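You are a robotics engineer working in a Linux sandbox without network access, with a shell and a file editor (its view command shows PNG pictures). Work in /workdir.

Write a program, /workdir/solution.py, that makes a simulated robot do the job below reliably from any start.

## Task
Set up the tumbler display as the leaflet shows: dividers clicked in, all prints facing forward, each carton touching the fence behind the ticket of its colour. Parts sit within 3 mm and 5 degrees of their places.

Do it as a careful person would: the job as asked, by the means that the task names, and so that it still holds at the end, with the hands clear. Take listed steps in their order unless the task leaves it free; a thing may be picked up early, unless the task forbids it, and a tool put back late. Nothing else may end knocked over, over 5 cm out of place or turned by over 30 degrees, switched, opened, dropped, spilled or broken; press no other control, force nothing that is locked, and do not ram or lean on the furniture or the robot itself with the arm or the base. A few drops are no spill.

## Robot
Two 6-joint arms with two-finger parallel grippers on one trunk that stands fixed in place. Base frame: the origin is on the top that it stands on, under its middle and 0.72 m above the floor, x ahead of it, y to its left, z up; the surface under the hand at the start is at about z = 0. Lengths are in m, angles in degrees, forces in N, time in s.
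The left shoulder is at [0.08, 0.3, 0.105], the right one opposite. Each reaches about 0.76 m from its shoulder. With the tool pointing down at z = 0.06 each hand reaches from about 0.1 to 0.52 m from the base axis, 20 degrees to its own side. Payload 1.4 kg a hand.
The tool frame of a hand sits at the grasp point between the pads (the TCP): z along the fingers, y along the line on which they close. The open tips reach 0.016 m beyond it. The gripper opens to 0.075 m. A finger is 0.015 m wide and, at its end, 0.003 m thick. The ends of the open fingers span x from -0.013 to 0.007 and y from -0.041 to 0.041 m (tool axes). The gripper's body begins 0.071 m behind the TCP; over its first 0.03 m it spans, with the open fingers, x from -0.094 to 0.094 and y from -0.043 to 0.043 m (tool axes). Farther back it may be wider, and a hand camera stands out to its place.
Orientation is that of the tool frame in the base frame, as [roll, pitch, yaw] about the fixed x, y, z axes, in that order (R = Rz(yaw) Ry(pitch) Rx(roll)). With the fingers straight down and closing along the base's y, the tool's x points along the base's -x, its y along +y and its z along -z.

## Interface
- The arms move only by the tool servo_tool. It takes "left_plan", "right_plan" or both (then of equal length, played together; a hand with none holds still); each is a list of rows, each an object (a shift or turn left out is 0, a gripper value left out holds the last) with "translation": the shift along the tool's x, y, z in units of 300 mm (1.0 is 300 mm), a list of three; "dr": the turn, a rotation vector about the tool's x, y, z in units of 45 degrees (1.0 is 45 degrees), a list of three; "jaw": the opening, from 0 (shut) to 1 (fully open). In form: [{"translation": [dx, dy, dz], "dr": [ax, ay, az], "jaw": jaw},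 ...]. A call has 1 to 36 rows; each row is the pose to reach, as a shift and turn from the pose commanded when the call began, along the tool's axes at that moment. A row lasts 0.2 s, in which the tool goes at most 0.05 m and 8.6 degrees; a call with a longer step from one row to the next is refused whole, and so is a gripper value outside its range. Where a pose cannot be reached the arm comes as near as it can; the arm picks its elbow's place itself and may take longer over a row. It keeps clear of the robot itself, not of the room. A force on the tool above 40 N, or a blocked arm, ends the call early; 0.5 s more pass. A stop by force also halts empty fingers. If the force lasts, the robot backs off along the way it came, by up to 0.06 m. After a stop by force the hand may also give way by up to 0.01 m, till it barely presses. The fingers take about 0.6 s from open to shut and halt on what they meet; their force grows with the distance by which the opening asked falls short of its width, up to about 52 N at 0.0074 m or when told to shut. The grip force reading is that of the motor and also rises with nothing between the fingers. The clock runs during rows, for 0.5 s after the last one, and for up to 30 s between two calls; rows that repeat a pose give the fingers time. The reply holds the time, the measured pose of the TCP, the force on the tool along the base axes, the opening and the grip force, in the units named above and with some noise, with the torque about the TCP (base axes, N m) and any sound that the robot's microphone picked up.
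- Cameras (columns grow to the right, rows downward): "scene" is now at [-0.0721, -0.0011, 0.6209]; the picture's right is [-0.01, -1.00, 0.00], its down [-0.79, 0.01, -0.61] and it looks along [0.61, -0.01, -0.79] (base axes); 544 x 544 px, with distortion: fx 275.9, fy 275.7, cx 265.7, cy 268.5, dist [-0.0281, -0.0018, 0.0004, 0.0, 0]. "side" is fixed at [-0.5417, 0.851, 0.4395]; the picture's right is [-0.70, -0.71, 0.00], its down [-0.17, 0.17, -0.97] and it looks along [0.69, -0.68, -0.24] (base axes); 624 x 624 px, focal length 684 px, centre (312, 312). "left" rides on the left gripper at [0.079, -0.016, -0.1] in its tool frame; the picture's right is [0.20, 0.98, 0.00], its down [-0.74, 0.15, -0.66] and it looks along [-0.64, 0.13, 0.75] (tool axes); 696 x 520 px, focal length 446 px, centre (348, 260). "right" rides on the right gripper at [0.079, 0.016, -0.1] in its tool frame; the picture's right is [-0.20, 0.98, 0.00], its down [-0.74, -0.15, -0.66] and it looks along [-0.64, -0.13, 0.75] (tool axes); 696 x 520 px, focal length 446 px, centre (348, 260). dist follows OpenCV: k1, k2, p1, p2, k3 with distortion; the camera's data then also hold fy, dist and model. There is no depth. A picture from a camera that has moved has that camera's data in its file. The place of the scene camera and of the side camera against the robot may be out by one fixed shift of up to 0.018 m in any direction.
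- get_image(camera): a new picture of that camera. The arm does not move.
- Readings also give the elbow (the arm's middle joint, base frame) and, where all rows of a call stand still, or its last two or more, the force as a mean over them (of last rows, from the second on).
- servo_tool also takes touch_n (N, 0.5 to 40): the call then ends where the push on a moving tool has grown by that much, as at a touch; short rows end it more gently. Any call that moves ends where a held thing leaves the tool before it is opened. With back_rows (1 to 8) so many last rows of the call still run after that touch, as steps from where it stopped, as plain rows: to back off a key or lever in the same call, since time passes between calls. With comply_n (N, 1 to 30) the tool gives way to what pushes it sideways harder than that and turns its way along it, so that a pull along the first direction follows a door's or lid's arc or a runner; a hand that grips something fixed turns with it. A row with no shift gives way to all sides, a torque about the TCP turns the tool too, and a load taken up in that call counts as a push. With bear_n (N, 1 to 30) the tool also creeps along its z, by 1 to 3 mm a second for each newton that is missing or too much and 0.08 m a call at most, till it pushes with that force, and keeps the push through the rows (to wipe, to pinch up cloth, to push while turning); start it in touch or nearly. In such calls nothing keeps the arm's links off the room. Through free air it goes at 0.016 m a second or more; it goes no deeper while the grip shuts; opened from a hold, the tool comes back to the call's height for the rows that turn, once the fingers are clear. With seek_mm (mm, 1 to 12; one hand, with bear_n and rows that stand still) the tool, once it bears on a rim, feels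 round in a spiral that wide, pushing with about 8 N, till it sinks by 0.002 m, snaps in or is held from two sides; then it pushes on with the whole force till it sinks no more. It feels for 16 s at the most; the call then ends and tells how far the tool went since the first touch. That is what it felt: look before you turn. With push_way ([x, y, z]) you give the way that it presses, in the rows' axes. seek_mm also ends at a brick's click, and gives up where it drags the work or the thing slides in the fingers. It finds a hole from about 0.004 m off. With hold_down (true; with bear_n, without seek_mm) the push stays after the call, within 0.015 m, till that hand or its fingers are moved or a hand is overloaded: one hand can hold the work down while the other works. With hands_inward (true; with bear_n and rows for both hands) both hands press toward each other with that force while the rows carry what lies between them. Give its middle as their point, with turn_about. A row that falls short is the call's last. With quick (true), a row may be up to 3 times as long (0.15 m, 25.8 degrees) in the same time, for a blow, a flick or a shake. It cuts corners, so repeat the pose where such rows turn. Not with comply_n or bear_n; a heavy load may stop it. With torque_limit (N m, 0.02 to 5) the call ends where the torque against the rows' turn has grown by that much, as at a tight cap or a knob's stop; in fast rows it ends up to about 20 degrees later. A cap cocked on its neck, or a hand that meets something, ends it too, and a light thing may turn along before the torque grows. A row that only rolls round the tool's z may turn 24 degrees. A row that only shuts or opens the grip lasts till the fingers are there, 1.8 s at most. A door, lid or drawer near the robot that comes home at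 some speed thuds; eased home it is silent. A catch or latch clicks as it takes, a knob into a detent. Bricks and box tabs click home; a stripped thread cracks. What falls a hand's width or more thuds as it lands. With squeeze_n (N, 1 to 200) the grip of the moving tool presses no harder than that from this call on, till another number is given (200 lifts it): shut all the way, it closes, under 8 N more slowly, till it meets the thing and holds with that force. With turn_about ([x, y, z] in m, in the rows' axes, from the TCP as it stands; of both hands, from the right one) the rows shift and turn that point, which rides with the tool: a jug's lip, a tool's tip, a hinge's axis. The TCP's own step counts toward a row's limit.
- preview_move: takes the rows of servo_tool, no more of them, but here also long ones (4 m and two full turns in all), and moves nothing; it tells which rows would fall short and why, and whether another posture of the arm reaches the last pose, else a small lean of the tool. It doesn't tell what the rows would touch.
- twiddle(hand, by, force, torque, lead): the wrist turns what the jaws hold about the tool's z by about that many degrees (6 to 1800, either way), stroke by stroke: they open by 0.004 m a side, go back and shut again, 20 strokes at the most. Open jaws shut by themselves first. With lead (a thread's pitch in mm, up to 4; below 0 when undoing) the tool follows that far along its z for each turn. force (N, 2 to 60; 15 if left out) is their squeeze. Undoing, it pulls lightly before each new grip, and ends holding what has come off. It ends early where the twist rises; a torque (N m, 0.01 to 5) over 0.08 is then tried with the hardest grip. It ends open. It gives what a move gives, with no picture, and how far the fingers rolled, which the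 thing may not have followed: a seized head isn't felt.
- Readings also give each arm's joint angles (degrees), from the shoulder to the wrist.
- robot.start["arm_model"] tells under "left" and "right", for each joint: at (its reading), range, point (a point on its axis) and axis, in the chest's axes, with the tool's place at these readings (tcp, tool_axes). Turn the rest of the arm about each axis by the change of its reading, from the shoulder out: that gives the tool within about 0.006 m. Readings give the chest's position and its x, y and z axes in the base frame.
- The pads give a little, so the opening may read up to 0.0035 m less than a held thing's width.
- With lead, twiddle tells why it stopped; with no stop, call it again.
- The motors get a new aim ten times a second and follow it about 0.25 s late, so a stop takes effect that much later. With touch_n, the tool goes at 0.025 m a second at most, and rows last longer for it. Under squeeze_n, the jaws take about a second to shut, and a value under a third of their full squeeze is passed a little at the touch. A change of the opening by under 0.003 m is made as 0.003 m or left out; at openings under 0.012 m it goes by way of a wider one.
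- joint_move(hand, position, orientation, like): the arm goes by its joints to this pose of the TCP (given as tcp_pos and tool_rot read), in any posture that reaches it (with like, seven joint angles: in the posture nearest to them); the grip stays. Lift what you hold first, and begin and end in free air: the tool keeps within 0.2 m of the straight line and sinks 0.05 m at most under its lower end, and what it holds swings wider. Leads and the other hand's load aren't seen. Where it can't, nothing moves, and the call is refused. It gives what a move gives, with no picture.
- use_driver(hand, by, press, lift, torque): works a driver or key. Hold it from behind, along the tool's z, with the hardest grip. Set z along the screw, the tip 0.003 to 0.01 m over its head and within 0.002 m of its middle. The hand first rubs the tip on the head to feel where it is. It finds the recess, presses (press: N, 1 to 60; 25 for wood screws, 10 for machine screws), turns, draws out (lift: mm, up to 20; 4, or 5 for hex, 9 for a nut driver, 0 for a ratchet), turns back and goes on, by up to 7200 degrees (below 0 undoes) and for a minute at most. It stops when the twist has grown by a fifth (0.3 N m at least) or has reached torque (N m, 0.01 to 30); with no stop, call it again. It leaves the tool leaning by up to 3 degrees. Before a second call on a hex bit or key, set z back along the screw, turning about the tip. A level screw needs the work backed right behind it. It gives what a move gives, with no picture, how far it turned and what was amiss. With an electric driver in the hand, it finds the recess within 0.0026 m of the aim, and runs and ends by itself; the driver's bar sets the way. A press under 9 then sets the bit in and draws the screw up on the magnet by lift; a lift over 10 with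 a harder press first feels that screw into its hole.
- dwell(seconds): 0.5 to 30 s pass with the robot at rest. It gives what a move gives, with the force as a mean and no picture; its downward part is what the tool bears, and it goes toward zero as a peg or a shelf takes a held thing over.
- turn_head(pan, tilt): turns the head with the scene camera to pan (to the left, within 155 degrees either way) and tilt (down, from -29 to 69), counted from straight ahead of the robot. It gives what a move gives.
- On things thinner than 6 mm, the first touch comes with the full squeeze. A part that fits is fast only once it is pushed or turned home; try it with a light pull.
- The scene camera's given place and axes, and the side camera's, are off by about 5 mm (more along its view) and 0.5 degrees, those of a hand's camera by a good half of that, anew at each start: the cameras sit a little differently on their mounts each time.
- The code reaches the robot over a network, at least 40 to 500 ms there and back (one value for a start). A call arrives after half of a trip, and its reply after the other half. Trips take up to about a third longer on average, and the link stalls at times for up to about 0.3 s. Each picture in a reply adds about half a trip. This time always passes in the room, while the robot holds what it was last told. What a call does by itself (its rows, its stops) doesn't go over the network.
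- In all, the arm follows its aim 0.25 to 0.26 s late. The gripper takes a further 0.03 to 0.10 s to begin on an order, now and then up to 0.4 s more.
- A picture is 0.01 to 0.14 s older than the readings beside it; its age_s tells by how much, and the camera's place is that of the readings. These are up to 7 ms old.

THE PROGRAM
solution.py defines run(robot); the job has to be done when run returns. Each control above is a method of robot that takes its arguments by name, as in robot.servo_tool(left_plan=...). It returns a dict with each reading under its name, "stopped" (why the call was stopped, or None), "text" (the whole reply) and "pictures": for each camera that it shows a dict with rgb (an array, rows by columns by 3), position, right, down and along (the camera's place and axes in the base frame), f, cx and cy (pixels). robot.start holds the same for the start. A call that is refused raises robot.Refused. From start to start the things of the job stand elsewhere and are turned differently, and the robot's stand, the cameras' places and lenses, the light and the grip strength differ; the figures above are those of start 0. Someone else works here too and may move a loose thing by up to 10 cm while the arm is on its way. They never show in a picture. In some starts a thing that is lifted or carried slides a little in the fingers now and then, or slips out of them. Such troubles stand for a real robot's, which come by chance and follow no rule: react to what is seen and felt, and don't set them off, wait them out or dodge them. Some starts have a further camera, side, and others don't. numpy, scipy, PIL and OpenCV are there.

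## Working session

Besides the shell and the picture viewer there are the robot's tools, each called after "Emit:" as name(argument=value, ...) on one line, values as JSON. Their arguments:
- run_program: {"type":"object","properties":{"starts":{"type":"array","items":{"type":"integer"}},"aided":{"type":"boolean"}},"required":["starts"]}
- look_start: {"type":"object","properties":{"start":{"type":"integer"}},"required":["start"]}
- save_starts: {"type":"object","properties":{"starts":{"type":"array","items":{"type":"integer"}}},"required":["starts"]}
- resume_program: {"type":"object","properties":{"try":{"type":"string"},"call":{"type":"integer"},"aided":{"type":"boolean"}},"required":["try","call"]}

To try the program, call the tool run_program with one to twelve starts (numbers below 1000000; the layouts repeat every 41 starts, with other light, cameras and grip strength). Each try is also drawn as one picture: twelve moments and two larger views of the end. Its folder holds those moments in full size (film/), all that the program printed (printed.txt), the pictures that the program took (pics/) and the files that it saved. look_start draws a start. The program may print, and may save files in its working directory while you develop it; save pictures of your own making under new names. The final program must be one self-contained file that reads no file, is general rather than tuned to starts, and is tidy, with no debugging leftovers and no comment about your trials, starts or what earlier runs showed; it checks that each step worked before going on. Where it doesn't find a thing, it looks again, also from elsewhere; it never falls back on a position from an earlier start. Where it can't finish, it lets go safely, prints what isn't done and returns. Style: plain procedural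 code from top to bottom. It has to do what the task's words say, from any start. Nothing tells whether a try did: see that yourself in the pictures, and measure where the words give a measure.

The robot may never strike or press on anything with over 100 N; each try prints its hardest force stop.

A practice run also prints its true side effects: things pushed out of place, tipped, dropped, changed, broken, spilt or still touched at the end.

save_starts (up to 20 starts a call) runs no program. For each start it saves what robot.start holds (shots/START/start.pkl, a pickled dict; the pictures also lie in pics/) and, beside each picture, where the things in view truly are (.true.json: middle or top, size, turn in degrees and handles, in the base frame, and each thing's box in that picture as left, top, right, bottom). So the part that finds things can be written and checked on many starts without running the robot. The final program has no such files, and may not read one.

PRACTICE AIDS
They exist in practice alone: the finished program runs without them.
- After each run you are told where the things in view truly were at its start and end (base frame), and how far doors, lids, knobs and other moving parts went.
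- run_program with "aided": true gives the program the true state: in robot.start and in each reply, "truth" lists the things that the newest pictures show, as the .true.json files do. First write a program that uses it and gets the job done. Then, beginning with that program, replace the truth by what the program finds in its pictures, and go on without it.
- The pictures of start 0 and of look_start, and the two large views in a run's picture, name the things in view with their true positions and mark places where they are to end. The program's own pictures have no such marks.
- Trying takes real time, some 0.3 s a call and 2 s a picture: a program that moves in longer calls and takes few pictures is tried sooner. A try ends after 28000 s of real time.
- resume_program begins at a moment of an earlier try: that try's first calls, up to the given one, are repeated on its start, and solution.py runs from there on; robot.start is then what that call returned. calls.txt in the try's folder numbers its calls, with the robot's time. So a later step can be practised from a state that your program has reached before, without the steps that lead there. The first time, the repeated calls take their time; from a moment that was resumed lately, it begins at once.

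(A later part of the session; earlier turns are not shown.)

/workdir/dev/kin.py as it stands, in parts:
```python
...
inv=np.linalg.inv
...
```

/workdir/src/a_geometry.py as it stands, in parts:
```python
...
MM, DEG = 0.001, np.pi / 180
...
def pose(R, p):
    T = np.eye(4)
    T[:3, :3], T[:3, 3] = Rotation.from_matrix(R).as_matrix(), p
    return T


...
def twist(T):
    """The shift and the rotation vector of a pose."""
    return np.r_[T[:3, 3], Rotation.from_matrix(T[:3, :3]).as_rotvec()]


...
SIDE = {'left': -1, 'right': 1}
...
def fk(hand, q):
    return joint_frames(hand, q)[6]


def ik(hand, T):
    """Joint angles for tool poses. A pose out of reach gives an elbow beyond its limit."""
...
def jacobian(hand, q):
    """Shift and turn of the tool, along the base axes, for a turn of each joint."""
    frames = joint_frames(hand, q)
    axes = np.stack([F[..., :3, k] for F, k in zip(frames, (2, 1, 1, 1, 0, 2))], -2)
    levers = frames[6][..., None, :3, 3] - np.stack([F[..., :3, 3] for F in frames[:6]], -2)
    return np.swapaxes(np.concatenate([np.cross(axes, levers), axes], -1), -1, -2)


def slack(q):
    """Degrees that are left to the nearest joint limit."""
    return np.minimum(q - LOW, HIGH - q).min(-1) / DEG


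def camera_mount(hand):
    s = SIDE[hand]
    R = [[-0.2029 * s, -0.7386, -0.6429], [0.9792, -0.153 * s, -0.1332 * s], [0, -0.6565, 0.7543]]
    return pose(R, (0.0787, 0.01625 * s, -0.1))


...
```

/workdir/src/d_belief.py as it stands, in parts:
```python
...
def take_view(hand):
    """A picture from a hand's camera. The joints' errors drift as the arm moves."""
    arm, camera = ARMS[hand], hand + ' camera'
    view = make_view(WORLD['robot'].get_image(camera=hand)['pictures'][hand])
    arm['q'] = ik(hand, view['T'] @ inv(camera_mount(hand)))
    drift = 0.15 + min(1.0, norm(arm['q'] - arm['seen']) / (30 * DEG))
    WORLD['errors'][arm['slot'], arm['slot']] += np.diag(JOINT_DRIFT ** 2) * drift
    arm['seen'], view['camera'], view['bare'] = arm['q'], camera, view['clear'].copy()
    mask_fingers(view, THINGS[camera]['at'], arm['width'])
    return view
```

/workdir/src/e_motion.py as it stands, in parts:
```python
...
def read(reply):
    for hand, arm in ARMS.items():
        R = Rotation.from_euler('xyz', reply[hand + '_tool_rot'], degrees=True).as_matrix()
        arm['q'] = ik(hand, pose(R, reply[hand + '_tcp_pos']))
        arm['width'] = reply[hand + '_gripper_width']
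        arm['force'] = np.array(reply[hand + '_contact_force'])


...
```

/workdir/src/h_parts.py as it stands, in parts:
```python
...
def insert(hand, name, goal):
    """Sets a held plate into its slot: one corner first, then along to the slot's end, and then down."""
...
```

```bash
cd /workdir; cat src/e_motion.py src/f_grasps.py src/h_parts.py
```

```text
# ---------------------------------------------------------------- moving an arm

ROOM = [box(shift(z=-1), (4000, 4000, 1000)), box(shift(-0.04), (150, 80, 700))]
PARKED = np.array([0, -58, 65, 80, 0, 0]) * DEG
STIFFNESS = np.array([80, 80, 80, 10, 10, 10])
FRICTION = np.array([0.12, 0.25, 0.14, 0.16, 0.18, 0.16]) * DEG


class Trouble(Exception):
    """A step did not work."""


def other(hand):
    return HANDS[1 - HANDS.index(hand)]


def held_by(hand):
    return [name for name, thing in THINGS.items() if thing['on'] == hand and thing['kind']]


def read(reply):
    for hand, arm in ARMS.items():
        R = Rotation.from_euler('xyz', reply[hand + '_tool_rot'], degrees=True).as_matrix()
        arm['q'] = ik(hand, pose(R, reply[hand + '_tcp_pos']))
        arm['width'] = reply[hand + '_gripper_width']
        arm['force'] = np.array(reply[hand + '_contact_force'])


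def send(hand, aims, opening=None, **options):
    """Gives the motors these angles, a row each. Tells why the arm stopped early, if it did."""
    arm = ARMS[hand]
    for first in range(0, len(aims), 36):
        part = aims[first:first + 36]
        steps = [twist(inv(fk(hand, arm['aim'])) @ T) for T in fk(hand, part)]
        rows = [{'translation': list(v[:3] / 0.3), 'dr': list(v[3:] / (45 * DEG))} for v in steps]
        if opening is not None:
            rows[0]['jaw'] = float(np.clip(opening / OPENING, 0, 1))
        reply = WORLD['robot'].servo_tool(**{hand + '_plan': rows}, **options)
        DEV.sent(hand, part, opening, options, reply)  #D
        read(reply)
        arm['aim'] = part[-1]
        arm['heard'] += reply['text']
        if reply['stopped'] or 'short' in reply['text']:
            DEV.say('  stopped:', reply['text'].splitlines()[-2:])  #D
            arm['aim'] = arm['q']
            return reply['stopped'] or 'the arm fell short'
    return None


def in_rows(hand, way, step, angle):
    """Spaces rows along a finely sampled way, so that the tool goes at most a step and an angle from row to row."""
    D = inv(fk(hand, way[:-1])) @ fk(hand, way[1:])
    turns = Rotation.from_matrix(D[:, :3, :3]).magnitude()
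    count = np.r_[0, np.cumsum(np.maximum(norm(D[:, :3, 3], axis=1) / step, turns / (angle * DEG)) + 1e-6)]
    marks = np.linspace(0, count[-1], int(count[-1]) + 2)[1:]
    return np.stack([np.interp(marks, count, angles) for angles in way.T], 1)


def drive(hand, way, step=0.008, angle=3, load=0, **options):
    """Takes the arm through true joint angles. The aim leads by the joints' friction, and at the end by a load."""
    arm = ARMS[hand]
    way = motor_angles(hand, way)
    lead, aims = arm['lead'], []
    for before, now in zip(np.vstack([arm['q'], way]), way):
        lead = np.clip(lead + (now - before) / (0.06 * DEG), -1, 1)
        aims.append(now + FRICTION * lead + load / STIFFNESS)
    arm['lead'] = lead
    aims = np.clip(aims, LOW - 6 * DEG * (np.arange(6) % 2 == 0), HIGH + 1.5 * DEG)
    aims = np.vstack([np.linspace(arm['aim'], aims[0], 8), aims])
    return send(hand, in_rows(hand, aims, np.pad(step, (7, 0), 'edge') if np.ndim(step) else step, angle), **options)


def between(A, B):
    """Poses along the straight line from A to B."""
    v = twist(inv(A) @ B)
    count = int(max(norm(v[:3]) / (4 * MM), norm(v[3:]) / DEG)) + 1
    return A @ small_moves(np.linspace(0, 1, count + 1)[1:, None] * v)


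def glide(hand, goals, step=0.008, start=None, **options):
    """Takes the tool along straight lines through these poses."""
    goals = [pose_of(hand) if start is None else start] + list(goals)
    way = ik(hand, np.concatenate([between(A, B) for A, B in zip(goals, goals[1:])]))
    if slack(way).min() < -7:
        raise Trouble('a pose is out of reach')
    return drive(hand, way, step, **options)


def press(hand, T, force, point, **options):
    """Holds the tool at the pose T while it pushes with a force at a point (base frame)."""
    q = ik(hand, T)
    load = jacobian(hand, q).T @ np.r_[force, np.cross(point - T[:3, 3], force)]
    return drive(hand, q[None], load=load, **options)


def grip(hand, opening, squeeze=200):
    send(hand, np.array([ARMS[hand]['aim']] * 3), opening, squeeze_n=squeeze)


def obstacles(*left_out):
    """Boxes for all that stands in the room, but for these things."""
    standing = [name for name, thing in THINGS.items() if thing['on'] not in HANDS and name not in left_out]
    return ROOM + boxes_of(standing) + [box(pose_of(name), *zone) for name in standing
                                        for zone in KEEP_OUT.get(THINGS[name]['kind'], [])]


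def load_balls(name):
    """Balls along the edges of a held thing, in the tool's frame."""
    points = THINGS[name]['shape']['points']
    points = points[np.unique(np.round(points / 0.025), axis=0, return_index=True)[1]]
    return np.c_[carry(THINGS[name]['at'], points), np.full(len(points), 0.003)]


def clearance(hand, q, at_tool, boxes, others=True):
    """How far the arm at these angles is from the boxes and from what the robot keeps free round itself."""
    centres, radii = arm_balls(hand, q, at_tool)
    least = gap(centres, radii, boxes)
    tool, size = centres[..., -len(at_tool):, :], at_tool[:, 3]
    foot = tool - BASE[hand]
    foot[..., 2] = np.maximum(foot[..., 2], 0)
    upper = carry(inv(joint_frames(hand, q)[1]), tool)
    upper[..., 2] -= np.clip(upper[..., 2], 0, UPPER)
    least = np.minimum(least, (np.minimum(norm(foot, axis=-1) - 0.066, norm(upper, axis=-1) - 0.05) - size).min(-1))
    rest = joint_frames(other(hand), true_angles(other(hand)) if others else PARKED)
    return np.minimum(least, gap(centres, radii, [box(shift(*BASE[other(hand)]), (130, 130, 150), (0, 0, -105)),
                                                  box(rest[1], (150, 150, 350), (0, 0, -10)),
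                                                  box(rest[2], (170, 140, 330), (-20, 0, -10)),
                                                  box(rest[6], (260, 150, 300), (5, 0, -260))]))


def travel(hand, goal, opening=None):
    """Takes the arm to these true joint angles on a way that keeps clear of the room."""
    start, boxes = true_angles(hand), obstacles()
    at_tool = np.vstack([hand_balls(hand, max(ARMS[hand]['width'], opening or 0))]
                        + [load_balls(name) for name in held_by(hand)])
    need = min(0.015, *(clearance(hand, np.array([start, goal]), at_tool, boxes) - 0.003))
    best, along = np.linspace(start, goal, 4), np.linspace(0, 1, 9)[1:, None]
    for attempt, scatter in enumerate((0, 25, 15, 8, 40, 25, 12, 6, 60, 30, 15, 8, 4)):
        ways = np.repeat(best[None], 70 if scatter else 1, 0)
        noise = RANDOM.normal(size=(len(ways) - 1, 2, 6)) * 0.6 + RANDOM.normal(size=(len(ways) - 1, 1, 6)) * 0.8
        ways[1:, 1:3] = np.clip(ways[1:, 1:3] + noise * scatter * DEG * (0.5, 0.8, 0.8, 1, 0.6, 0.6),
                                LOW + 6 * DEG, HIGH - 6 * DEG)
        samples = (ways[:, :-1, None] * (1 - along) + ways[:, 1:, None] * along).reshape(len(ways), -1, 6)
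        gaps = clearance(hand, samples, at_tool, boxes)
        lengths = np.repeat(norm(np.diff(ways, axis=1), axis=-1), len(along), 1) / len(along)
        risk = 2500 * np.maximum(0, 0.045 - gaps) ** 2 + 2000 * np.maximum(0, need + 0.002 - gaps)
        best = ways[(lengths * (1 + risk) + 0.02 * risk).sum(1).argmin()]
        way = np.vstack([np.linspace(a, b, 40, endpoint=False) for a, b in zip(best, best[1:])] + [goal])
        gaps = clearance(hand, way, at_tool, boxes)
        if gaps.min() >= need and (attempt >= 3 or gaps[20:-20].min() > min(0.03, need + 0.008)):
            break
    else:
        raise Trouble('there is no clear way for the arm')
    DEV.say('  travel', hand, attempt, 'gap', g(gaps[[0, 30, 60, 90, -1]] / MM, 0), g(gaps.min() / MM), g(goal / DEG, 0))  #D
    stop = drive(hand, way, np.clip(gaps * 0.9, 0.012, 0.044), 7.5, opening=opening)
    if stop or np.abs(ARMS[hand]['aim'] - ARMS[hand]['q']).max() > 3 * DEG:
        ARMS[hand]['aim'] = ARMS[hand]['q']
        raise Trouble(stop or 'the arm did not get there')


def park(hand):
    if np.abs(true_angles(hand) - PARKED).max() > 10 * DEG:
        travel(hand, PARKED)


def look(hand, *names):
    """Looks for these things with a hand's camera, one after the other; tells whether the last one is there."""
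    view = take_view(hand)
    return [locate(view, name) for name in names][-1]


def go_and_see(hand, name, point=(0, 0, 0.02)):
    """Takes a hand to where its camera has a good, safe view of a point of a thing, and looks at the thing."""
    target = carry(pose_of(name), np.array([point]))
    q = RANDOM.uniform(LOW + 10 * DEG, HIGH - 10 * DEG, (60000, 6))
    q[:, 0] = np.arctan2(*(target[0] - BASE[hand])[1::-1]) + RANDOM.uniform(-0.7, 0.7, len(q))
    q[:, 3] = np.clip(RANDOM.uniform(110, 210, len(q)) * DEG - q[:, 1] - q[:, 2], LOW[3] + 0.1, HIGH[3] - 0.1)
    cameras = fk(hand, q) @ camera_mount(hand)
    x, y, z = carry(inv(cameras), target)[:, 0].T
    cost = (np.hypot(x / z, y / z + 0.25) * 3 + np.abs(z - 0.25) * 8 + np.maximum(0, 0.8 - cameras[:, 2, 3] / z) * 3
            + norm(q - true_angles(hand), axis=1) * 0.1 + (z < 0.1) * 99)
    q = q[np.argsort(cost)[:300]]
    q = q[clearance(hand, q, hand_balls(hand, OPENING), obstacles()) > 0.04]
    if not len(q):
        return False
    travel(hand, q[0], OPENING)
    return look(hand, name)

# ---------------------------------------------------------------- choosing grasps

LANES = {'yellow': -66, 'pink': 0, 'blue': 66}
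# For each kind of part: the opening to come with, how far it is lifted out, the length of its foot,
# how deep it sits in the deck, and the tilt with which a corner goes in first.
HANDLING = {'header': dict(opening=0.03, lift=0.04, foot=0.21, depth=0.02, tilt=3.5),
            'divider': dict(opening=0.022, lift=0.035, foot=0.08, depth=0.01, tilt=6.5),
            'fence': dict(opening=0.022, lift=0.035, foot=0.21, depth=0.012, tilt=3.5),
            'ticket': dict(opening=0.02, lift=0.035, foot=0.048, depth=0.012, tilt=9),
            'carton': dict(opening=0.075, lift=0.03, foot=0.056, depth=0.0, tilt=0)}
TICKET_LEAN = 17 * DEG
BACK = 0.04


def home(kind, x=0):
    """The place of a part on the deck."""
    y, rim = {'header': (72, 38), 'divider': (8, 18), 'fence': (-52, 18), 'ticket': (-75, 18), 'carton': (-22, 18)}[kind]
    return place(x * MM, y * MM, np.pi / 2 * (kind == 'divider'), rim * MM - HANDLING[kind]['depth'])


def grasp_set(kind):
    """Poses of the tool on a part, and how much each is disliked."""
    length, _, height = np.array(SIZE[kind]) * MM
    tilts = np.arange(-60, 61, 7.5)
    if kind == 'header':
        spots = [(x, height - 0.014, a) for x in np.linspace(-0.08, 0.08, 5) for a in tilts]
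        spots += [(k * (length / 2 - 0.016), z, k * a) for k in (-1, 1) for z in (0.06, 0.09, 0.12, 0.15, 0.174)
                  for a in np.arange(30, 101, 10)]
    else:
        xs, z = {'divider': (np.arange(-24, 25, 12), 43), 'fence': (np.arange(-82.5, 83, 16.5), 36),
                 'ticket': ([-6, 0, 6], 39), 'carton': ([0], 113)}[kind]
        spots = [(x * MM, z * MM - 0.006 * abs(np.sin(a * DEG)), a) for x in xs for a in tilts]
    faces = np.arange(4 if kind == 'carton' else 2) * np.pi / (2 if kind == 'carton' else 1)
    poses = np.array([turn(2, face) @ shift(x, 0, z) @ turn(1, np.pi + a * DEG) for x, z, a in spots for face in faces])
    dislike = np.repeat([abs(x) / length + (a / 70) ** 2 * (0.2 if kind == 'header' else 1) for x, _, a in spots],
                        len(faces))
    body = hand_balls('right', 0)[2 * len(FINGER_BALLS):] * (1, 0, 1, 1)
    free = gap(carry(poses, body[:, :3]), body[:, 3], [box(np.eye(4), SIZE[kind])]) > 0.003
    return poses[free], dislike[free]


GRASPS = {kind: grasp_set(kind) for kind in HANDLING}


def entering(kind, end, depth, tilt=1.0, inset=0.0, across=0.0, lean=1.0):
    """The pose of a plate against its place, with the corner at one end of its foot at a depth under the rim."""
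    how = HANDLING[kind]
    corner = end * how['foot'] / 2
    return (shift(corner - end * inset, across, how['depth']) @ turn(0, lean * TICKET_LEAN * (kind == 'ticket'))
            @ shift(z=-depth) @ turn(1, end * tilt * how['tilt'] * DEG) @ shift(-corner))


def taking(kind, T):
    """The poses that the tool passes to take a part at T, for each grasp."""
    G = T @ GRASPS[kind][0]
    return np.stack([G, G @ shift(z=-BACK), shift(z=HANDLING[kind]['lift']) @ G])


def setting(kind, T):
    """The poses that the tool passes to set a part into its place T, for each grasp."""
    G = GRASPS[kind][0]
    if kind == 'carton':
        return np.stack([T @ G, T @ G @ shift(z=-BACK), T @ shift(0, 0.006, 0.056) @ G])
    seated = T @ (entering(kind, 1, 0.005, 0, lean=0.85) if kind == 'ticket' else np.eye(4)) @ G
    return np.stack([seated, seated @ shift(z=-BACK), T @ entering(kind, 1, -0.012, 0) @ G])


def ease(hand, poses, opening, boxes):
    """For each grasp: how easily the arm takes all its poses, from 0 (just) to 1; below 0 it can't."""
    q = ik(hand, poses)
    score = np.minimum((slack(q - ARMS[hand]['bias']).min(0) - 2) / 20, 1)
    some = score > 0
    if some.any():
        room = clearance(hand, q[:, some], hand_balls(hand, opening), boxes, False).min(0)
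        score[some] = np.minimum(score[some], room / 0.008)
    return score


def best_grasp(name, places, hands=HANDS):
    """The hand, grasp and place with which a part gets most easily to one of these places (base frame)."""
    kind = THINGS[name]['kind']
    boxes, opening = obstacles(name), HANDLING[kind]['opening']
    best = (-np.inf, None, None, None)
    for hand in hands:
        take = ease(hand, taking(kind, pose_of(name)), opening, boxes)
        for k, T in enumerate(places):
            both = np.minimum(take, ease(hand, setting(kind, T), min(opening, SIZE[kind][1] * MM + 0.01), boxes))
            score = np.where(both > 0, np.sqrt(np.abs(both)) - 0.5 * GRASPS[kind][1], -np.inf)
            if score.max() > best[0]:
                best = (score.max(), hand, GRASPS[kind][0][score.argmax()], k)
    return best

# ---------------------------------------------------------------- taking and setting the parts

IN_HAND = (1.0, 0.3, 1.0, 0.3, 1.0, 0.3)
IN_SLOT = (0.5, 0.5, 0.5, 2.5, 0.5, 0.3)


def see(hand, name):
    """Looks at a part and at what it stands in."""
    on = THINGS[name]['on']
    return look(hand, *([on] if on else []), name)


def take(hand, name, grasp):
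    """Takes a part with this grasp and lifts it out."""
    kind = THINGS[name]['kind']
    how, thick = HANDLING[kind], SIZE[kind][1] * MM
    travel(hand, ik(hand, pose_of(name) @ grasp @ shift(z=-BACK)), how['opening'])
    for back in (BACK, 0.022):
        doubt(name, IN_SLOT)
        if not see(hand, name):
            raise Trouble(f'the {name} is not where it was')
        glide(hand, [pose_of(name) @ grasp @ shift(z=-0.022 * (back == BACK))])
    see(hand, name)
    DEV.say('  at grasp', f(inv(pose_of(name) @ grasp) @ pose_of(hand)))  #D
    glide(hand, [pose_of(name) @ grasp])
    grip(hand, 0, 10 if kind == 'carton' else 200)
    DEV.say('  gripped', ARMS[hand]['width'], f(inv(pose_of(name) @ grasp) @ pose_of(hand)))  #D
    if not thick - 0.0035 < ARMS[hand]['width'] < thick + 0.003:
        raise Trouble(f'the fingers missed the {name}')
    start = pose_of(name)
    x, _, z, _, pitch, _ = twist(inv(grasp) @ inv(start) @ pose_of(hand))
    held = grasp @ shift(x, 0, z) @ turn(1, pitch)
    set_thing(name, hand, inv(held), IN_HAND)
    if glide(hand, [start @ shift(z=how['lift']) @ held]):
        raise Trouble(f'the {name} did not come out')
    look(hand, name)


def put(hand, name, goal, poses, step=0.004, **options):
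    """Takes a held part through these poses against its place on the deck."""
    tools = [pose_of('deck') @ goal @ T @ inv(THINGS[name]['at']) for T in poses]
    return glide(hand, tools[1:] or tools, step, tools[0] if len(tools) > 1 else None, **options)


def offset(name, goal, end=0):
    """Where the middle or an end of a part's foot is against its place on the deck, and how it is turned."""
    corner = shift(end * HANDLING[THINGS[name]['kind']]['foot'] / 2)
    return twist(inv(pose_of('deck') @ goal @ corner) @ pose_of(name) @ corner)


def insert(hand, name, goal):
    """Sets a held plate into its slot: one corner first, then along to the slot's end, and then down."""
    kind = THINGS[name]['kind']
    full = HANDLING[kind]['depth']
    end = np.sign(goal[1, 0]) if kind == 'divider' else np.sign(inv(THINGS[name]['at'])[0, 3]) or 1
    inset = 0.005

    travel(hand, ik(hand, pose_of('deck') @ goal @ entering(kind, end, -0.015, inset=inset) @ inv(THINGS[name]['at'])))
    for height in (0.006, 0.004):
        doubt(name, IN_HAND)
        if not look(hand, name, 'deck'):
            raise Trouble('the deck is not where it was')
        DEV.check(name)  #D
        put(hand, name, goal, [entering(kind, end, -height, inset=inset)])
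        DEV.say('  hover', f(offset(name, goal, end)))  #D
    above, down = entering(kind, end, -0.004, inset=inset), entering(kind, end, 0.007, inset=inset)
    put(hand, name, goal, [above, down], 0.003)
    for sweep in (0.005, 0.009, None):
        look(hand, name, 'deck')
        miss = offset(name, goal, end)
        DEV.say('  corner', f(miss), ARMS[hand]['force'])  #D
        if miss[2] < full - 0.003:
            break
        if sweep is None:
            raise Trouble(f'the {name} does not find its slot')
        sides = -np.sign(miss[1]) * sweep * np.array([1, -1])
        put(hand, name, goal, [down] + [entering(kind, end, 0.007, inset=inset, across=y) for y in sides] + [down], 0.002)
    along = entering(kind, end, 0.006, inset=-0.004)
    put(hand, name, goal, [down, along], 0.003)
    look(hand, name, 'deck')
    DEV.say('  along', f(offset(name, goal, end)), ARMS[hand]['force'])  #D
    put(hand, name, goal, [along, entering(kind, end, 0.008, 0, -0.004), shift(z=-0.006)], 0.003, angle=1)
    look(hand, name, 'deck')
    DEV.say('  down', f(offset(name, goal)), ARMS[hand]['force'])  #D
    ARMS[hand]['heard'] = ''
    for force in (6, 12, 18, 24, 30) if kind == 'divider' else (6,):
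        T = pose_of('deck') @ goal
        press(hand, T @ shift(z=-0.002) @ inv(THINGS[name]['at']), -force * T[:3, 2], T[:3, 3])
        DEV.say('  press', force, f(offset(name, goal)), ARMS[hand]['force'], ARMS[hand]['heard'].splitlines()[-1])  #D
        if 'click' in ARMS[hand]['heard']:
            break
    glide(hand, [pose_of(hand)])
    look(hand, name, 'deck')
    DEV.say('  rest', f(offset(name, goal)), ARMS[hand]['force'])  #D
    grip(hand, 0.014)
    set_thing(name, 'deck', goal, (1, 0.5, 3, 2.5, 1, 0.3))
    glide(hand, [pose_of(hand) @ shift(z=-BACK)], opening=None)
    see(hand, name)
    DEV.say('  placed', f(offset(name, goal)))  #D
    DEV.check(name)  #D
```

```bash
cd /workdir; cat dev/dbg.py dev/ex7.py dev/build.py dev/load.py dev/t2.py
```

```text
import os,pickle,time
class DEV:
    n=0; last=None; im=None; log=[]; out='.'; quiet=False; truth=None
    def draw(im,view,model,T,boxes,col,scale=1):
        k,uv,n=in_sight(view,model,T,boxes)
        for u in uv: cv2.circle(im,tuple((((u+.5)*scale-.5)*16).astype(int)),12,col,-1,cv2.LINE_AA,4)
    def image(view,scale=1):
        im=np.clip(view['rgb'][...,::-1],0,255).astype('u1').copy()
        return cv2.resize(im,None,fx=scale,fy=scale,interpolation=cv2.INTER_CUBIC)
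    def located(view,name,m,T0,T1,boxes,share,seen,z,found):
        if view['rgb'] is not DEV.last: DEV.last=view['rgb']; DEV.n+=1; DEV.im=DEV.image(view); DEV.row=0
        if not found: DEV.draw(DEV.im,view,m,T0,boxes,(255,0,255))
        DEV.draw(DEV.im,view,m,T1,boxes,(0,255,0) if found else (0,0,255)); DEV.row+=1
        cv2.putText(DEV.im,f'{DEV.n} {name} {share:.2f} {seen} z{norm(z):.1f}',(4,len(DEV.im)-16*DEV.row+10),0,.5,(0,255,255),1,cv2.LINE_AA)
        cv2.imwrite(f'{DEV.out}/v{DEV.n:03d}.jpg',DEV.im)
        v=twist(inv(T0)@T1)
        if not DEV.quiet: print(f'    v{DEV.n} {view["camera"][:5]} {name} {"ok" if found else "MISS"} {share:.2f}/{seen} z={norm(z):.1f}',f(v))
def f(v):
    v=np.asarray(v)
    if v.shape==(4,4): v=twist(v)
    return '['+' '.join('%.1f'%x for x in v[:3]/MM)+(' | '+' '.join('%.1f'%x for x in v[3:]/DEG) if len(v)>3 else '')+']'
def g(v,k=1): return '['+' '.join('%.*f'%(k,x) for x in np.ravel(v))+']'
def _sent(hand,part,opening,options,reply):
    DEV.log.append(('move',hand,np.vstack([ARMS[hand]['aim'],part]),ARMS[hand]['q'],opening,options,{k:v for k,v in reply.items() if k!='truth'}))
    if reply.get('truth'): DEV.truth=reply['truth']
DEV.sent=_sent
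DEV.say=lambda *a:print(*a,flush=True)
def _true(x):
    return place(*x['centre'][:2],x['yaw']*DEG+(np.pi/2 if 'divider' in x['name'] else 0),x['centre'][2])
def _check(name):
    tr=WORLD['robot'].truth if hasattr(WORLD['robot'],'truth') else None
    if not tr: return
    D=[x for x in tr if 'deck' in x['name']]; k=THINGS[name]['kind']; c=pose_of(name)@shift(z=SIZE[k][2]/2e3)
    X=[x for x in tr if k in x['name']]
    if not D or not X: return
    x=min(X,key=lambda x:norm(x['centre']-c[:3,3])); D=place(*D[0]['centre'][:2],D[0]['yaw']*DEG)
    print('  TRUE',name,'in deck',f((inv(D)@_true(x))[:3,3]),'believed',f((inv(pose_of('deck'))@c)[:3,3]),'tilt',x['tilt'],'yaw',round(np.degrees(yaw_of(inv(D)@_true(x)))),x['foot_top_z'])
DEV.check=_check
class Spy:
    def __init__(s,r): s.r=r; s.truth=r.start.get('truth'); s.start=r.start; s.Refused=r.Refused
    def __getattr__(s,k):
        def call(**kw):
            r=getattr(s.r,k)(**kw)
            if k=='get_image' and r.get('truth'): s.truth=r['truth']
            return r
        return call
def setup_truth(robot):
    WORLD['robot']=Spy(robot)
    for h in HANDS:
        ARMS[h]=dict(bias=np.zeros(6),slot=new_slot(),lead=np.zeros(6),heard=''); WORLD['errors'][ARMS[h]['slot'],ARMS[h]['slot']]=np.diag(JOINT_ERRORS**2)
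        set_thing(h+' camera',h,camera_mount(h),(3,3,3,.3,.3,.3)); set_thing(h+' fingers',h,np.eye(4),[0]*6,shape=finger_shape(h,.075))
    read(robot.start)
    for h in HANDS: ARMS[h]['aim']=ARMS[h]['seen']=ARMS[h]['q']
    add_truth(robot.start['truth'])
def add_truth(tr):
    O={}
    for x in tr: O.setdefault(x['name'],[]).append(place(*x['centre'][:2],x['yaw']*DEG))
    def add(n,k,on,T,s):
        if n not in THINGS: set_thing(n,on,T,s,kind=k,shape=SHAPES[k])
    F=(4,4,.1,.02,.02,1)
    if 'display deck' in O: add('deck','deck',None,O['display deck'][0],F)
    if 'header board' in O:
        H=O['header board'][0]; add('header rack','header rack',None,H,F); add('header','header','header rack',shift(z=.005),IN_SLOT); add('fence','fence','header rack',shift(0,-.046,.005),IN_SLOT)
        add('divider rack','divider rack',None,H@place(.03,-.174,np.pi/2),F)
        for i in range(4): add(f'divider {i}','divider','divider rack',shift(0,.04*i-.06,.006),IN_SLOT)
        add('ticket rack','ticket rack',None,H@shift(.58,-.214),F)
        for c,x in (('blue',-.062),('yellow',0),('pink',.062)): add(c+' ticket','ticket','ticket rack',shift(x,0,.005),IN_SLOT)
    for i,T in enumerate(O.get('little tumbler carton',[])): add(list(LANES)[i]+' carton','carton',None,T,F)
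    if 'leaflet' in O and 'leaflet' not in THINGS: set_thing('leaflet',None,O['leaflet'][0]@shift(0,-.09),F,kind='leaflet',shape=block((420,100,265),(0,50,0)))
def run(robot):
    try: run2(robot)
    finally: pickle.dump(DEV.log,open('log.pkl','wb'))
def run2(robot):
    setup_truth(robot)
    for h in HANDS:
        park(h); v=take_view(h); v['clear']=v['bare']; locate(v,h+' fingers')
    for h,n in (('right','deck'),('right','header rack'),('left','deck'),('left','divider rack'),('left','header rack')):
        park(other(h)); go_and_see(h,n)
    for kind,x in [('header',0)]+[('divider',x) for x in (-99,-33,33,99)]+[('fence',0)]:
        goals=[home(kind,x)@turn(2,a) for a in ((0,) if kind=='header' else (0,np.pi))]
        c=[(best_grasp(n,[pose_of('deck')@T for T in goals]),n) for n,t in THINGS.items() if t['kind']==kind and t['on']!='deck']
        (s,h,G,k),n=max(c,key=lambda c:c[0][0]); print('PLAN',n,x,s,h,k,G is not None and f(G))
        if h is None: continue
        park(other(h)); take(h,n,G); insert(h,n,goals[k])
    for h in HANDS: park(h)
import glob,sys,re
src=''.join(open(n).read()+'\n' for n in sorted(glob.glob('/workdir/src/[a-y]_*.py')))
args=sys.argv[1:]
if args==['final']:
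    src+=open('/workdir/src/z_run.py').read()
    src=''.join(l for l in src.splitlines(True) if not l.rstrip().endswith('#D'))
else:
    src+=open('/workdir/dev/dbg.py').read()+''.join(open(a).read() for a in args)
open('/workdir/solution.py','w').write(src)
compile(src,'solution.py','exec')
import glob,pickle,time,sys
exec(''.join(open(n).read() for n in sorted(glob.glob('/workdir/src/[a-y]_*.py')))+open('/workdir/dev/dbg.py').read())
np.set_printoptions(precision=2,suppress=True,linewidth=190)
from plot import *
import os; os.makedirs('/workdir/pics/v',exist_ok=True); DEV.out='/workdir/pics/v'
exec(open('load.py').read())
import json
def alltruth(s):
    T={}
    for k in (s,s+41):
      for fn in glob.glob(f'../shots/{k}/pics/*.true.json'):
        for x in json.load(open(fn))['things']: T.setdefault((x['name'],tuple(x['centre'])),x)
    return list(T.values())
def fake(s):
    THINGS.clear(); WORLD['errors']=np.zeros((0,0))
    class R: start=pickle.load(open(f'../shots/{s}/start.pkl','rb')); Refused=Exception
    R.start['truth']=alltruth(s); setup_truth(R)
if __name__=='__main__':
  print({k:len(v[0]) for k,v in GRASPS.items()})
  for s in range(41):
    fake(s); out=[]; t=time.time()
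    for kind,x in [('header',0)]+[('divider',x) for x in (-99,-33,33,99)]+[('fence',0)]:
        goals=[home(kind,x)@turn(2,a) for a in ((0,) if kind=='header' else (0,np.pi))]
        c=[(best_grasp(n,[pose_of('deck')@T for T in goals]),n) for n,t in THINGS.items() if t['kind']==kind and t['on']!='deck']
        (sc,h,G,k),n=max(c,key=lambda c:c[0][0]); out.append('%s%.1f'%(h[0],sc) if h else '--')
        set_thing(n,'deck',goals[0],IN_SLOT)
    if '--' not in out: print(s,f(pose_of('deck')),out)
```

Emit:
run_program(starts=[1], aided=true)

```text
start 1: the program crashed; ended at 3 s after 1 calls; force stops 0; side effects: none; picture: runs/012_start1/film.png
truly, at the start (base frame, m): display deck middle [0.335, -0.071, 0.019], turned -161.0 degrees; front fence middle [0.388, 0.2, 0.023], turned -90.0 degrees; header board middle [0.434, 0.2, 0.1], turned -90.0 degrees; little tumbler carton middle [0.461, -0.337, 0.063], turned 72.0 degrees; yellow price ticket middle [0.22, -0.38, 0.024], turned -90.0 degrees; little tumbler carton middle [0.437, -0.45, 0.063], turned -19.0 degrees; pink price ticket middle [0.22, -0.442, 0.024], turned -90.0 degrees; little tumbler carton middle [0.34, -0.303, 0.063], turned 85.0 degrees; blue price ticket middle [0.22, -0.318, 0.024], turned -90.0 degrees; lane divider middle [0.26, 0.23, 0.034], turned -90.0 degrees; lane divider middle [0.26, 0.19, 0.034], turned -90.0 degrees; lane divider middle [0.26, 0.15, 0.034], turned -90.0 degrees; lane divider middle [0.26, 0.11, 0.034], turned -90.0 degrees; leaflet middle [0.634, -0.163, 0.133], turned -87.0 degrees; tumbler shipping case middle [0.65, 0.41, 0.068], turned -87.0 degrees
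truly, at the end (base frame, m): display deck middle [0.335, -0.071, 0.019], turned -161.0 degrees; front fence middle [0.388, 0.2, 0.023], turned -90.0 degrees; header board middle [0.434, 0.2, 0.1], turned -90.0 degrees; little tumbler carton middle [0.461, -0.337, 0.063], turned 72.0 degrees; yellow price ticket middle [0.22, -0.38, 0.024], turned -90.0 degrees; little tumbler carton middle [0.437, -0.45, 0.063], turned -19.0 degrees; pink price ticket middle [0.22, -0.442, 0.024], turned -90.0 degrees; little tumbler carton middle [0.34, -0.303, 0.063], turned 85.0 degrees; blue price ticket middle [0.22, -0.318, 0.024], turned -90.0 degrees; lane divider middle [0.26, 0.23, 0.034], turned -90.0 degrees; lane divider middle [0.26, 0.19, 0.034], turned -90.0 degrees; lane divider middle [0.26, 0.15, 0.034], turned -90.0 degrees; lane divider middle [0.26, 0.11, 0.034], turned -90.0 degrees; leaflet middle [0.634, -0.163, 0.133], turned -87.0 degrees
  travel left 0 gap [28 73 84 90 92] [28.0] [0 -58 65 80 0 0]
Traceback (most recent call last):
  File "solution.py", line 997, in run
    try: run2(robot)
         ~~~~^^^^^^^
  File "solution.py", line 1002, in run2
    park(h); v=take_view(h); v['clear']=v['bare']; locate(v,h+' fingers')
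    ~~~~^^^
  File "solution.py", line 705, in park
    travel(hand, PARKED)
    ~~~~~~^^^^^^^^^^^^^^
  File "solution.py", line 700, in travel
    raise Trouble(stop or 'the arm did not get there')
<run_path>.Trouble: the arm did not get there
```

```bash
cd /workdir/dev; cat ../runs/012_start1/printed.txt | head -30; cat ../runs/012_start1/calls.txt; python3 -c "
import pickle,numpy as np
np.set_printoptions(precision=2,suppress=True,linewidth=190)
L=pickle.load(open('../runs/012_start1/log.pkl','rb'))
for l in L: print(np.degrees(l[2])); print(np.degrees(l[3])); print(l[6]['text'])
"
```

```text
  travel left 0 gap [28 73 84 90 92] [28.0] [0 -58 65 80 0 0]
Traceback (most recent call last):
  File "solution.py", line 997, in run
    try: run2(robot)
         ~~~~^^^^^^^
  File "solution.py", line 1002, in run2
    park(h); v=take_view(h); v['clear']=v['bare']; locate(v,h+' fingers')
    ~~~~^^^
  File "solution.py", line 705, in park
    travel(hand, PARKED)
    ~~~~~~^^^^^^^^^^^^^^
  File "solution.py", line 700, in travel
    raise Trouble(stop or 'the arm did not get there')
<run_path>.Trouble: the arm did not get there
1 3.3 s servo_tool
[[ -0.49   4.75 101.19  74.57   0.2   -0.39]
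 [ -0.4    0.63  98.74  75.03   0.15  -0.3 ]
 [ -0.3   -4.18  95.87  75.39   0.09  -0.19]
 [ -0.26  -9.    93.01  75.76   0.03  -0.14]
 [ -0.23 -13.83  90.16  76.14  -0.03  -0.11]
 [ -0.19 -18.68  87.32  76.52  -0.05  -0.08]
 [ -0.15 -23.54  84.48  76.9   -0.07  -0.05]
 [ -0.11 -28.41  81.65  77.29  -0.08  -0.02]
 [ -0.07 -33.3   78.83  77.69  -0.1    0.01]
 [ -0.03 -38.19  76.01  78.09  -0.12   0.04]
 [  0.   -43.1   73.19  78.5   -0.13   0.07]
 [  0.04 -48.01  70.38  78.92  -0.15   0.1 ]
 [  0.08 -52.94  67.57  79.35  -0.16   0.13]
 [  0.12 -57.87  64.75  79.78  -0.18   0.16]]
[ -0.49   4.75 101.19  74.57   0.2   -0.39]
time: 3.3
left_tcp_pos: [0.0694, 0.2996, 0.466]
left_tool_rot: [1.8, 86.8, 2.3]
left_contact_force: [0.2, 0.9, 1.3]
left_moment: [0.04, -0.06, 0.05]
left_gripper_width: 0.075
left_gripper_force: 0.0
left_joint angles: [-0.7, -57.7, 0.0, 64.6, 79.9, 89.8, -0.1]
left_elbow: [-0.143, 0.298, 0.2461]
right_tcp_pos: [0.3986, -0.3, 0.1232]
right_tool_rot: [179.9, -1.0, 179.5]
right_contact_force: [0.5, 1.1, 0.4]
right_moment: [-0.05, -0.01, -0.01]
right_gripper_width: 0.075
right_gripper_force: 0.2
right_joint angles: [-0.1, 25.9, 0.0, 73.2, 81.8, 89.9, 0.4]
right_elbow: [0.1949, -0.3, 0.343]
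left joints allow a turn about the tool's z of: [110.0, -110.0]
chest position: [-0.0, 0.0002, 0.1048]
chest axes: [[1.0, 0.0, 0.0], [0.0, 1.0, 0.0], [0.0, 0.0, 1.0]]
head pan, tilt: [-7.4, 45.3]
```

```bash
cd /workdir/dev; python3 - <<'E'
import re
p='../src/a_geometry.py'; s=open(p).read()
s=s.replace('''def slack(q):''','''def angles_near(hand, T, q):
    """The joint angles for the tool pose T that lie next to q."""
    weight = np.repeat([1, 0.1], 3)
    for _ in range(2):
        now = fk(hand, q)
        miss = np.r_[T[:3, 3] - now[:3, 3], twist(T @ inv(now))[3:]] * weight
        J = jacobian(hand, q) * weight[:, None]
        q = q + np.linalg.solve(J.T @ J + 1e-5 * np.eye(6), J.T @ miss)
    return q


def slack(q):''')
open(p,'w').write(s)
p='../src/e_motion.py'; s=open(p).read()
s=s.replace('''        arm['q'] = ik(hand, pose(R, reply[hand + '_tcp_pos']))
''','''        q = np.array(reply[hand + '_joint angles'])[[0, 1, 3, 4, 5, 6]] * DEG - (0, 0, 0, 0, np.pi / 2, 0)
        arm['q'] = angles_near(hand, pose(R, reply[hand + '_tcp_pos']), q)
''')
open(p,'w').write(s)
p='../src/d_belief.py'; s=open(p).read()
s=s.replace("arm['q'] = ik(hand, view['T'] @ inv(camera_mount(hand)))","arm['q'] = angles_near(hand, view['T'] @ inv(camera_mount(hand)), arm['q'])")
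open(p,'w').write(s)
E
cat kin.py | head -30; python3 - <<'E'
import os; os.chdir('/workdir/dev')
import sys; sys.path.insert(0,'.')
exec(open('load.py').read())
L=pickle.load(open('../runs/011_start0/log.pkl','rb'))
print(type(L),len(L))
n=0
for l in L:
    r=[x for x in (l if isinstance(l,(list,tuple)) else [l]) if isinstance(x,dict) and 'right_joint angles' in x]
    if r and n<40:
        r=r[0]; n+=1
        if n%4==0:
          for h in ('right',):
            R=Rotation.from_euler('xyz',r[h+'_tool_rot'],degrees=True).as_matrix()
            print(r[h+'_joint angles'],ik(h,pose(R,r[h+'_tcp_pos']))/DEG)
E
```

```text
import numpy as np
from scipy.spatial.transform import Rotation
HANDS=('left','right')
UPPER,FORE,WRIST,BEND=0.264,0.25224,0.0745,0.24005
TOOL=np.array([0.044,0.0,0.1657])
BASE={'left':np.array([0.06,0.3,0.105]),'right':np.array([0.06,-0.3,0.105])}
LOW=np.radians([-148,-88,22,-88,-80,-118]);HIGH=np.radians([148,118,175,88,80,118])
def turn(axis,a):
    a=np.asarray(a,float); T=np.zeros(a.shape+(4,4)); i,j=(axis+1)%3,(axis+2)%3
    T[...,axis,axis]=T[...,3,3]=1; T[...,i,i]=T[...,j,j]=np.cos(a); T[...,j,i]=np.sin(a); T[...,i,j]=-np.sin(a)
    return T
def shift(x=0,y=0,z=0):
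    p=np.stack(np.broadcast_arrays(x,y,z),-1); T=np.zeros(p.shape[:-1]+(4,4))+np.eye(4); T[...,:3,3]=p
    return T
def place(x,y,yaw,z=0): return shift(x,y,z)@turn(2,yaw)
inv=np.linalg.inv
def carry(T,P): return P@np.swapaxes(T[...,:3,:3],-1,-2)+T[...,None,:3,3]
def links(h,q):
    q=np.moveaxis(np.asarray(q,float),-1,0)
    a=shift(*BASE[h])@turn(2,q[0])@shift(0.02)@turn(1,q[1])
    b=a@shift(z=UPPER)@turn(1,q[2]-BEND)
    c=b@shift(z=FORE)@turn(1,q[3]+BEND)@shift(z=WRIST)
    return a,b,c,c@turn(0,q[4])@turn(2,q[5])@shift(*TOOL)
def fk(h,q): return links(h,q)[3]
def ik(h,T):
    R=T[...,:3,:3]; w=T[...,:3,3]-R@TOOL-BASE[h]
    a1=np.arctan2(w[...,1],w[...,0]); M=turn(2,-a1)[...,:3,:3]@R
    c=np.arctan2(M[...,0,2],M[...,2,2])%(2*np.pi)
    r=np.hypot(w[...,0],w[...,1])-0.02-WRIST*np.sin(c); z=w[...,2]-WRIST*np.cos(c)
    e=np.arccos(np.clip((r*r+z*z-UPPER**2-FORE**2)/(2*UPPER*FORE),-1,1))
<class 'list'> 418
[-60.1, -34.9, 0.0, 114.9, 45.0, 89.9, 0.0] [-60.11 -34.86 114.89  45.07  -0.19  -0.06]
[-60.1, -34.9, 0.0, 115.0, 45.0, 89.9, 0.0] [-60.07 -34.92 115.03  44.99  -0.08   0.02]
[-60.1, -35.0, 0.0, 115.1, 45.0, 89.9, 0.0] [-60.1  -34.95 115.09  44.95  -0.1   -0.  ]
[-60.1, -35.0, 0.0, 115.1, 45.0, 89.9, 0.0] [-60.13 -34.96 115.12  44.94  -0.13  -0.02]
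[49.4, -16.2, 0.0, 115.7, 56.7, 78.9, -88.2] [ 49.48 -16.23 115.7   56.72 -11.11 -88.16]
[42.8, 48.7, 0.0, 48.0, 44.2, 66.1, 46.5] [ 42.87  48.86  47.77  44.33 -23.93  46.54]
[53.0, 32.4, 0.0, 74.1, 24.6, 85.0, 1.1] [53.   32.52 73.93 24.65 -5.1   1.06]
[7.2, -10.0, 0.0, 121.9, 64.6, 98.2, 72.4] [  7.17 -10.   121.84  64.67   8.13  72.45]
[58.8, -13.6, 0.0, 135.5, 26.5, 153.0, -38.5] [ 58.74 -13.65 135.48  26.41  62.95 -38.7 ]
[-20.7, -9.4, 0.0, 111.0, 58.4, 48.3, 69.8] [-20.66  -9.49 111.03  58.29 -41.68  69.93]
```

```bash
cd /workdir/dev; python3 build.py ex7.py
```

```text
(no output)
```

Emit:
run_program(starts=[1], aided=true)

```text
start 1: the program crashed; ended at 27 s after 10 calls; force stops 0; side effects: none; picture: runs/013_start1/film.png
truly, at the start (base frame, m): display deck middle [0.335, -0.071, 0.019], turned -161.0 degrees; front fence middle [0.388, 0.2, 0.023], turned -90.0 degrees; header board middle [0.434, 0.2, 0.1], turned -90.0 degrees; little tumbler carton middle [0.461, -0.337, 0.063], turned 72.0 degrees; yellow price ticket middle [0.22, -0.38, 0.024], turned -90.0 degrees; little tumbler carton middle [0.437, -0.45, 0.063], turned -19.0 degrees; pink price ticket middle [0.22, -0.442, 0.024], turned -90.0 degrees; little tumbler carton middle [0.34, -0.303, 0.063], turned 85.0 degrees; blue price ticket middle [0.22, -0.318, 0.024], turned -90.0 degrees; lane divider middle [0.26, 0.23, 0.034], turned -90.0 degrees; lane divider middle [0.26, 0.19, 0.034], turned -90.0 degrees; lane divider middle [0.26, 0.15, 0.034], turned -90.0 degrees; lane divider middle [0.26, 0.11, 0.034], turned -90.0 degrees; leaflet middle [0.634, -0.163, 0.133], turned -87.0 degrees; tumbler shipping case middle [0.65, 0.41, 0.068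], turned -87.0 degrees
truly, at the end (base frame, m): display deck middle [0.335, -0.071, 0.019], turned -161.0 degrees; front fence middle [0.388, 0.2, 0.023], turned -90.0 degrees; header board middle [0.434, 0.2, 0.1], turned -90.0 degrees; little tumbler carton middle [0.461, -0.337, 0.063], turned 72.0 degrees; yellow price ticket middle [0.22, -0.38, 0.024], turned -90.0 degrees; little tumbler carton middle [0.437, -0.45, 0.063], turned -19.0 degrees; pink price ticket middle [0.22, -0.442, 0.024], turned -90.0 degrees; little tumbler carton middle [0.34, -0.303, 0.063], turned 85.0 degrees; blue price ticket middle [0.22, -0.318, 0.024], turned -90.0 degrees; lane divider middle [0.26, 0.23, 0.034], turned -90.0 degrees; lane divider middle [0.26, 0.19, 0.034], turned -90.0 degrees; lane divider middle [0.26, 0.15, 0.034], turned -90.0 degrees; lane divider middle [0.26, 0.11, 0.034], turned -90.0 degrees; leaflet middle [0.634, -0.163, 0.133], turned -87.0 degrees
  travel left 0 gap [28 73 84 90 92] [28.0] [0 -58 65 80 0 0]
    v1 left  left fingers ok 0.96/130 z=1.9 [0.8 -1.7 -3.2 | -0.3 -0.1 0.2]
  travel right 0 gap [-0 84 86 89 92] [-0.4] [0 -58 65 80 0 0]
    v2 right right fingers ok 0.96/130 z=1.1 [-1.5 -1.8 2.2 | 0.1 0.0 0.0]
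  travel right 0 gap [91 98 99 94 50] [49.6] [73 -7 121 54 37 -37]
    v3 right deck ok 0.86/582 z=1.7 [5.2 -10.8 -2.6 | -1.1 0.1 0.7]
  travel right 0 gap [53 82 82 91 76] [53.2] [54 31 57 61 -1 84]
    v4 right header rack ok 0.86/373 z=2.4 [-0.0 1.9 -0.8 | -1.0 0.4 -0.6]
  travel right 0 gap [80 126 125 114 92] [80.1] [0 -58 65 80 0 0]
  travel left 0 gap [91 106 116 116 63] [63.3] [-45 -8 128 17 11 -88]
Traceback (most recent call last):
  File "solution.py", line 1009, in run
    try: run2(robot)
         ~~~~^^^^^^^
  File "solution.py", line 1016, in run2
    park(other(h)); go_and_see(h,n)
                    ~~~~~~~~~~^^^^^
  File "solution.py", line 740, in go_and_see
    travel(hand, q[0], OPENING)
    ~~~~~~^^^^^^^^^^^^^^^^^^^^^
  File "solution.py", line 712, in travel
    raise Trouble(stop or 'the arm did not get there')
<run_path>.Trouble: the arm did not get there
```

```bash
cd /workdir/dev; cat > lg.py <<'E'
import pickle,sys,numpy as np
np.set_printoptions(precision=2,suppress=True,linewidth=190)
L=pickle.load(open(f'../runs/{sys.argv[1]}/log.pkl','rb'))
for k in sys.argv[2:]:
    l=L[int(k)]; print(k,l[1],l[4],l[5]); print(np.degrees(l[2])); print(np.degrees(l[3])); print('\n'.join(x for x in l[6]['text'].splitlines() if not x.startswith(('chest','head',{'left':'right','right':'left'}[l[1]]))))
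E
python3 lg.py 013_start1 -1
```

```text
-1 left 0.075 {}
[[  0.12 -57.87  64.75  79.78  -0.18   0.16]
 [ -1.98 -54.88  68.41  76.14   1.05  -4.64]
 [ -4.89 -51.73  72.34  72.08   1.76 -10.3 ]
 [ -7.84 -48.53  76.31  67.98   2.48 -16.03]
 [-10.82 -45.29  80.34  63.82   3.22 -21.82]
 [-13.85 -42.01  84.43  59.61   3.96 -27.7 ]
 [-16.91 -38.69  88.57  55.34   4.71 -33.65]
 [-20.01 -35.32  92.79  51.02   5.48 -39.68]
 [-23.16 -31.9   97.07  46.64   6.25 -45.79]
 [-26.34 -28.44 101.42  42.22   7.03 -51.97]
 [-29.5  -24.99 105.76  37.82   7.81 -58.11]
 [-32.64 -21.57 110.08  33.45   8.59 -64.22]
 [-35.76 -18.16 114.4   29.1    9.36 -70.29]
 [-38.88 -14.75 118.72  24.78  10.13 -76.33]
 [-41.98 -11.36 123.04  20.47  10.89 -82.36]
 [-45.08  -7.95 127.39  16.16  11.66 -88.39]]
[  0.56 -57.77  64.99  79.69   0.27   0.23]
time: 26.7
left_tcp_pos: [0.2807, -0.0244, 0.1372]
left_tool_rot: [-134.6, -7.0, -144.4]
left_contact_force: [0.1, 1.1, 1.0]
left_moment: [0.07, 0.0, -0.01]
left_gripper_width: 0.075
left_gripper_force: 0.0
left_joint angles: [44.3, -8.1, 0.0, 127.0, 16.5, 77.9, 87.8]
left_elbow: [0.0479, 0.3121, 0.3661]
left joints allow a turn about the tool's z of: [210.0, -20.0]
```

```bash
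cd /workdir/dev; python3 - <<'E'
p='../src/e_motion.py'; s=open(p).read()
s=s.replace('''        q = np.array(reply[hand + '_joint angles'])[[0, 1, 3, 4, 5, 6]] * DEG - (0, 0, 0, 0, np.pi / 2, 0)
''','''        q = (np.array(reply[hand + '_joint angles'])[[0, 1, 3, 4, 5, 6]] - (0, 0, 0, 0, 90, 0)) * DEG
        q[[0, 4, 5]] *= SIDE[hand]
''')
open(p,'w').write(s)
E
python3 build.py ex7.py
```

```text
(no output)
```

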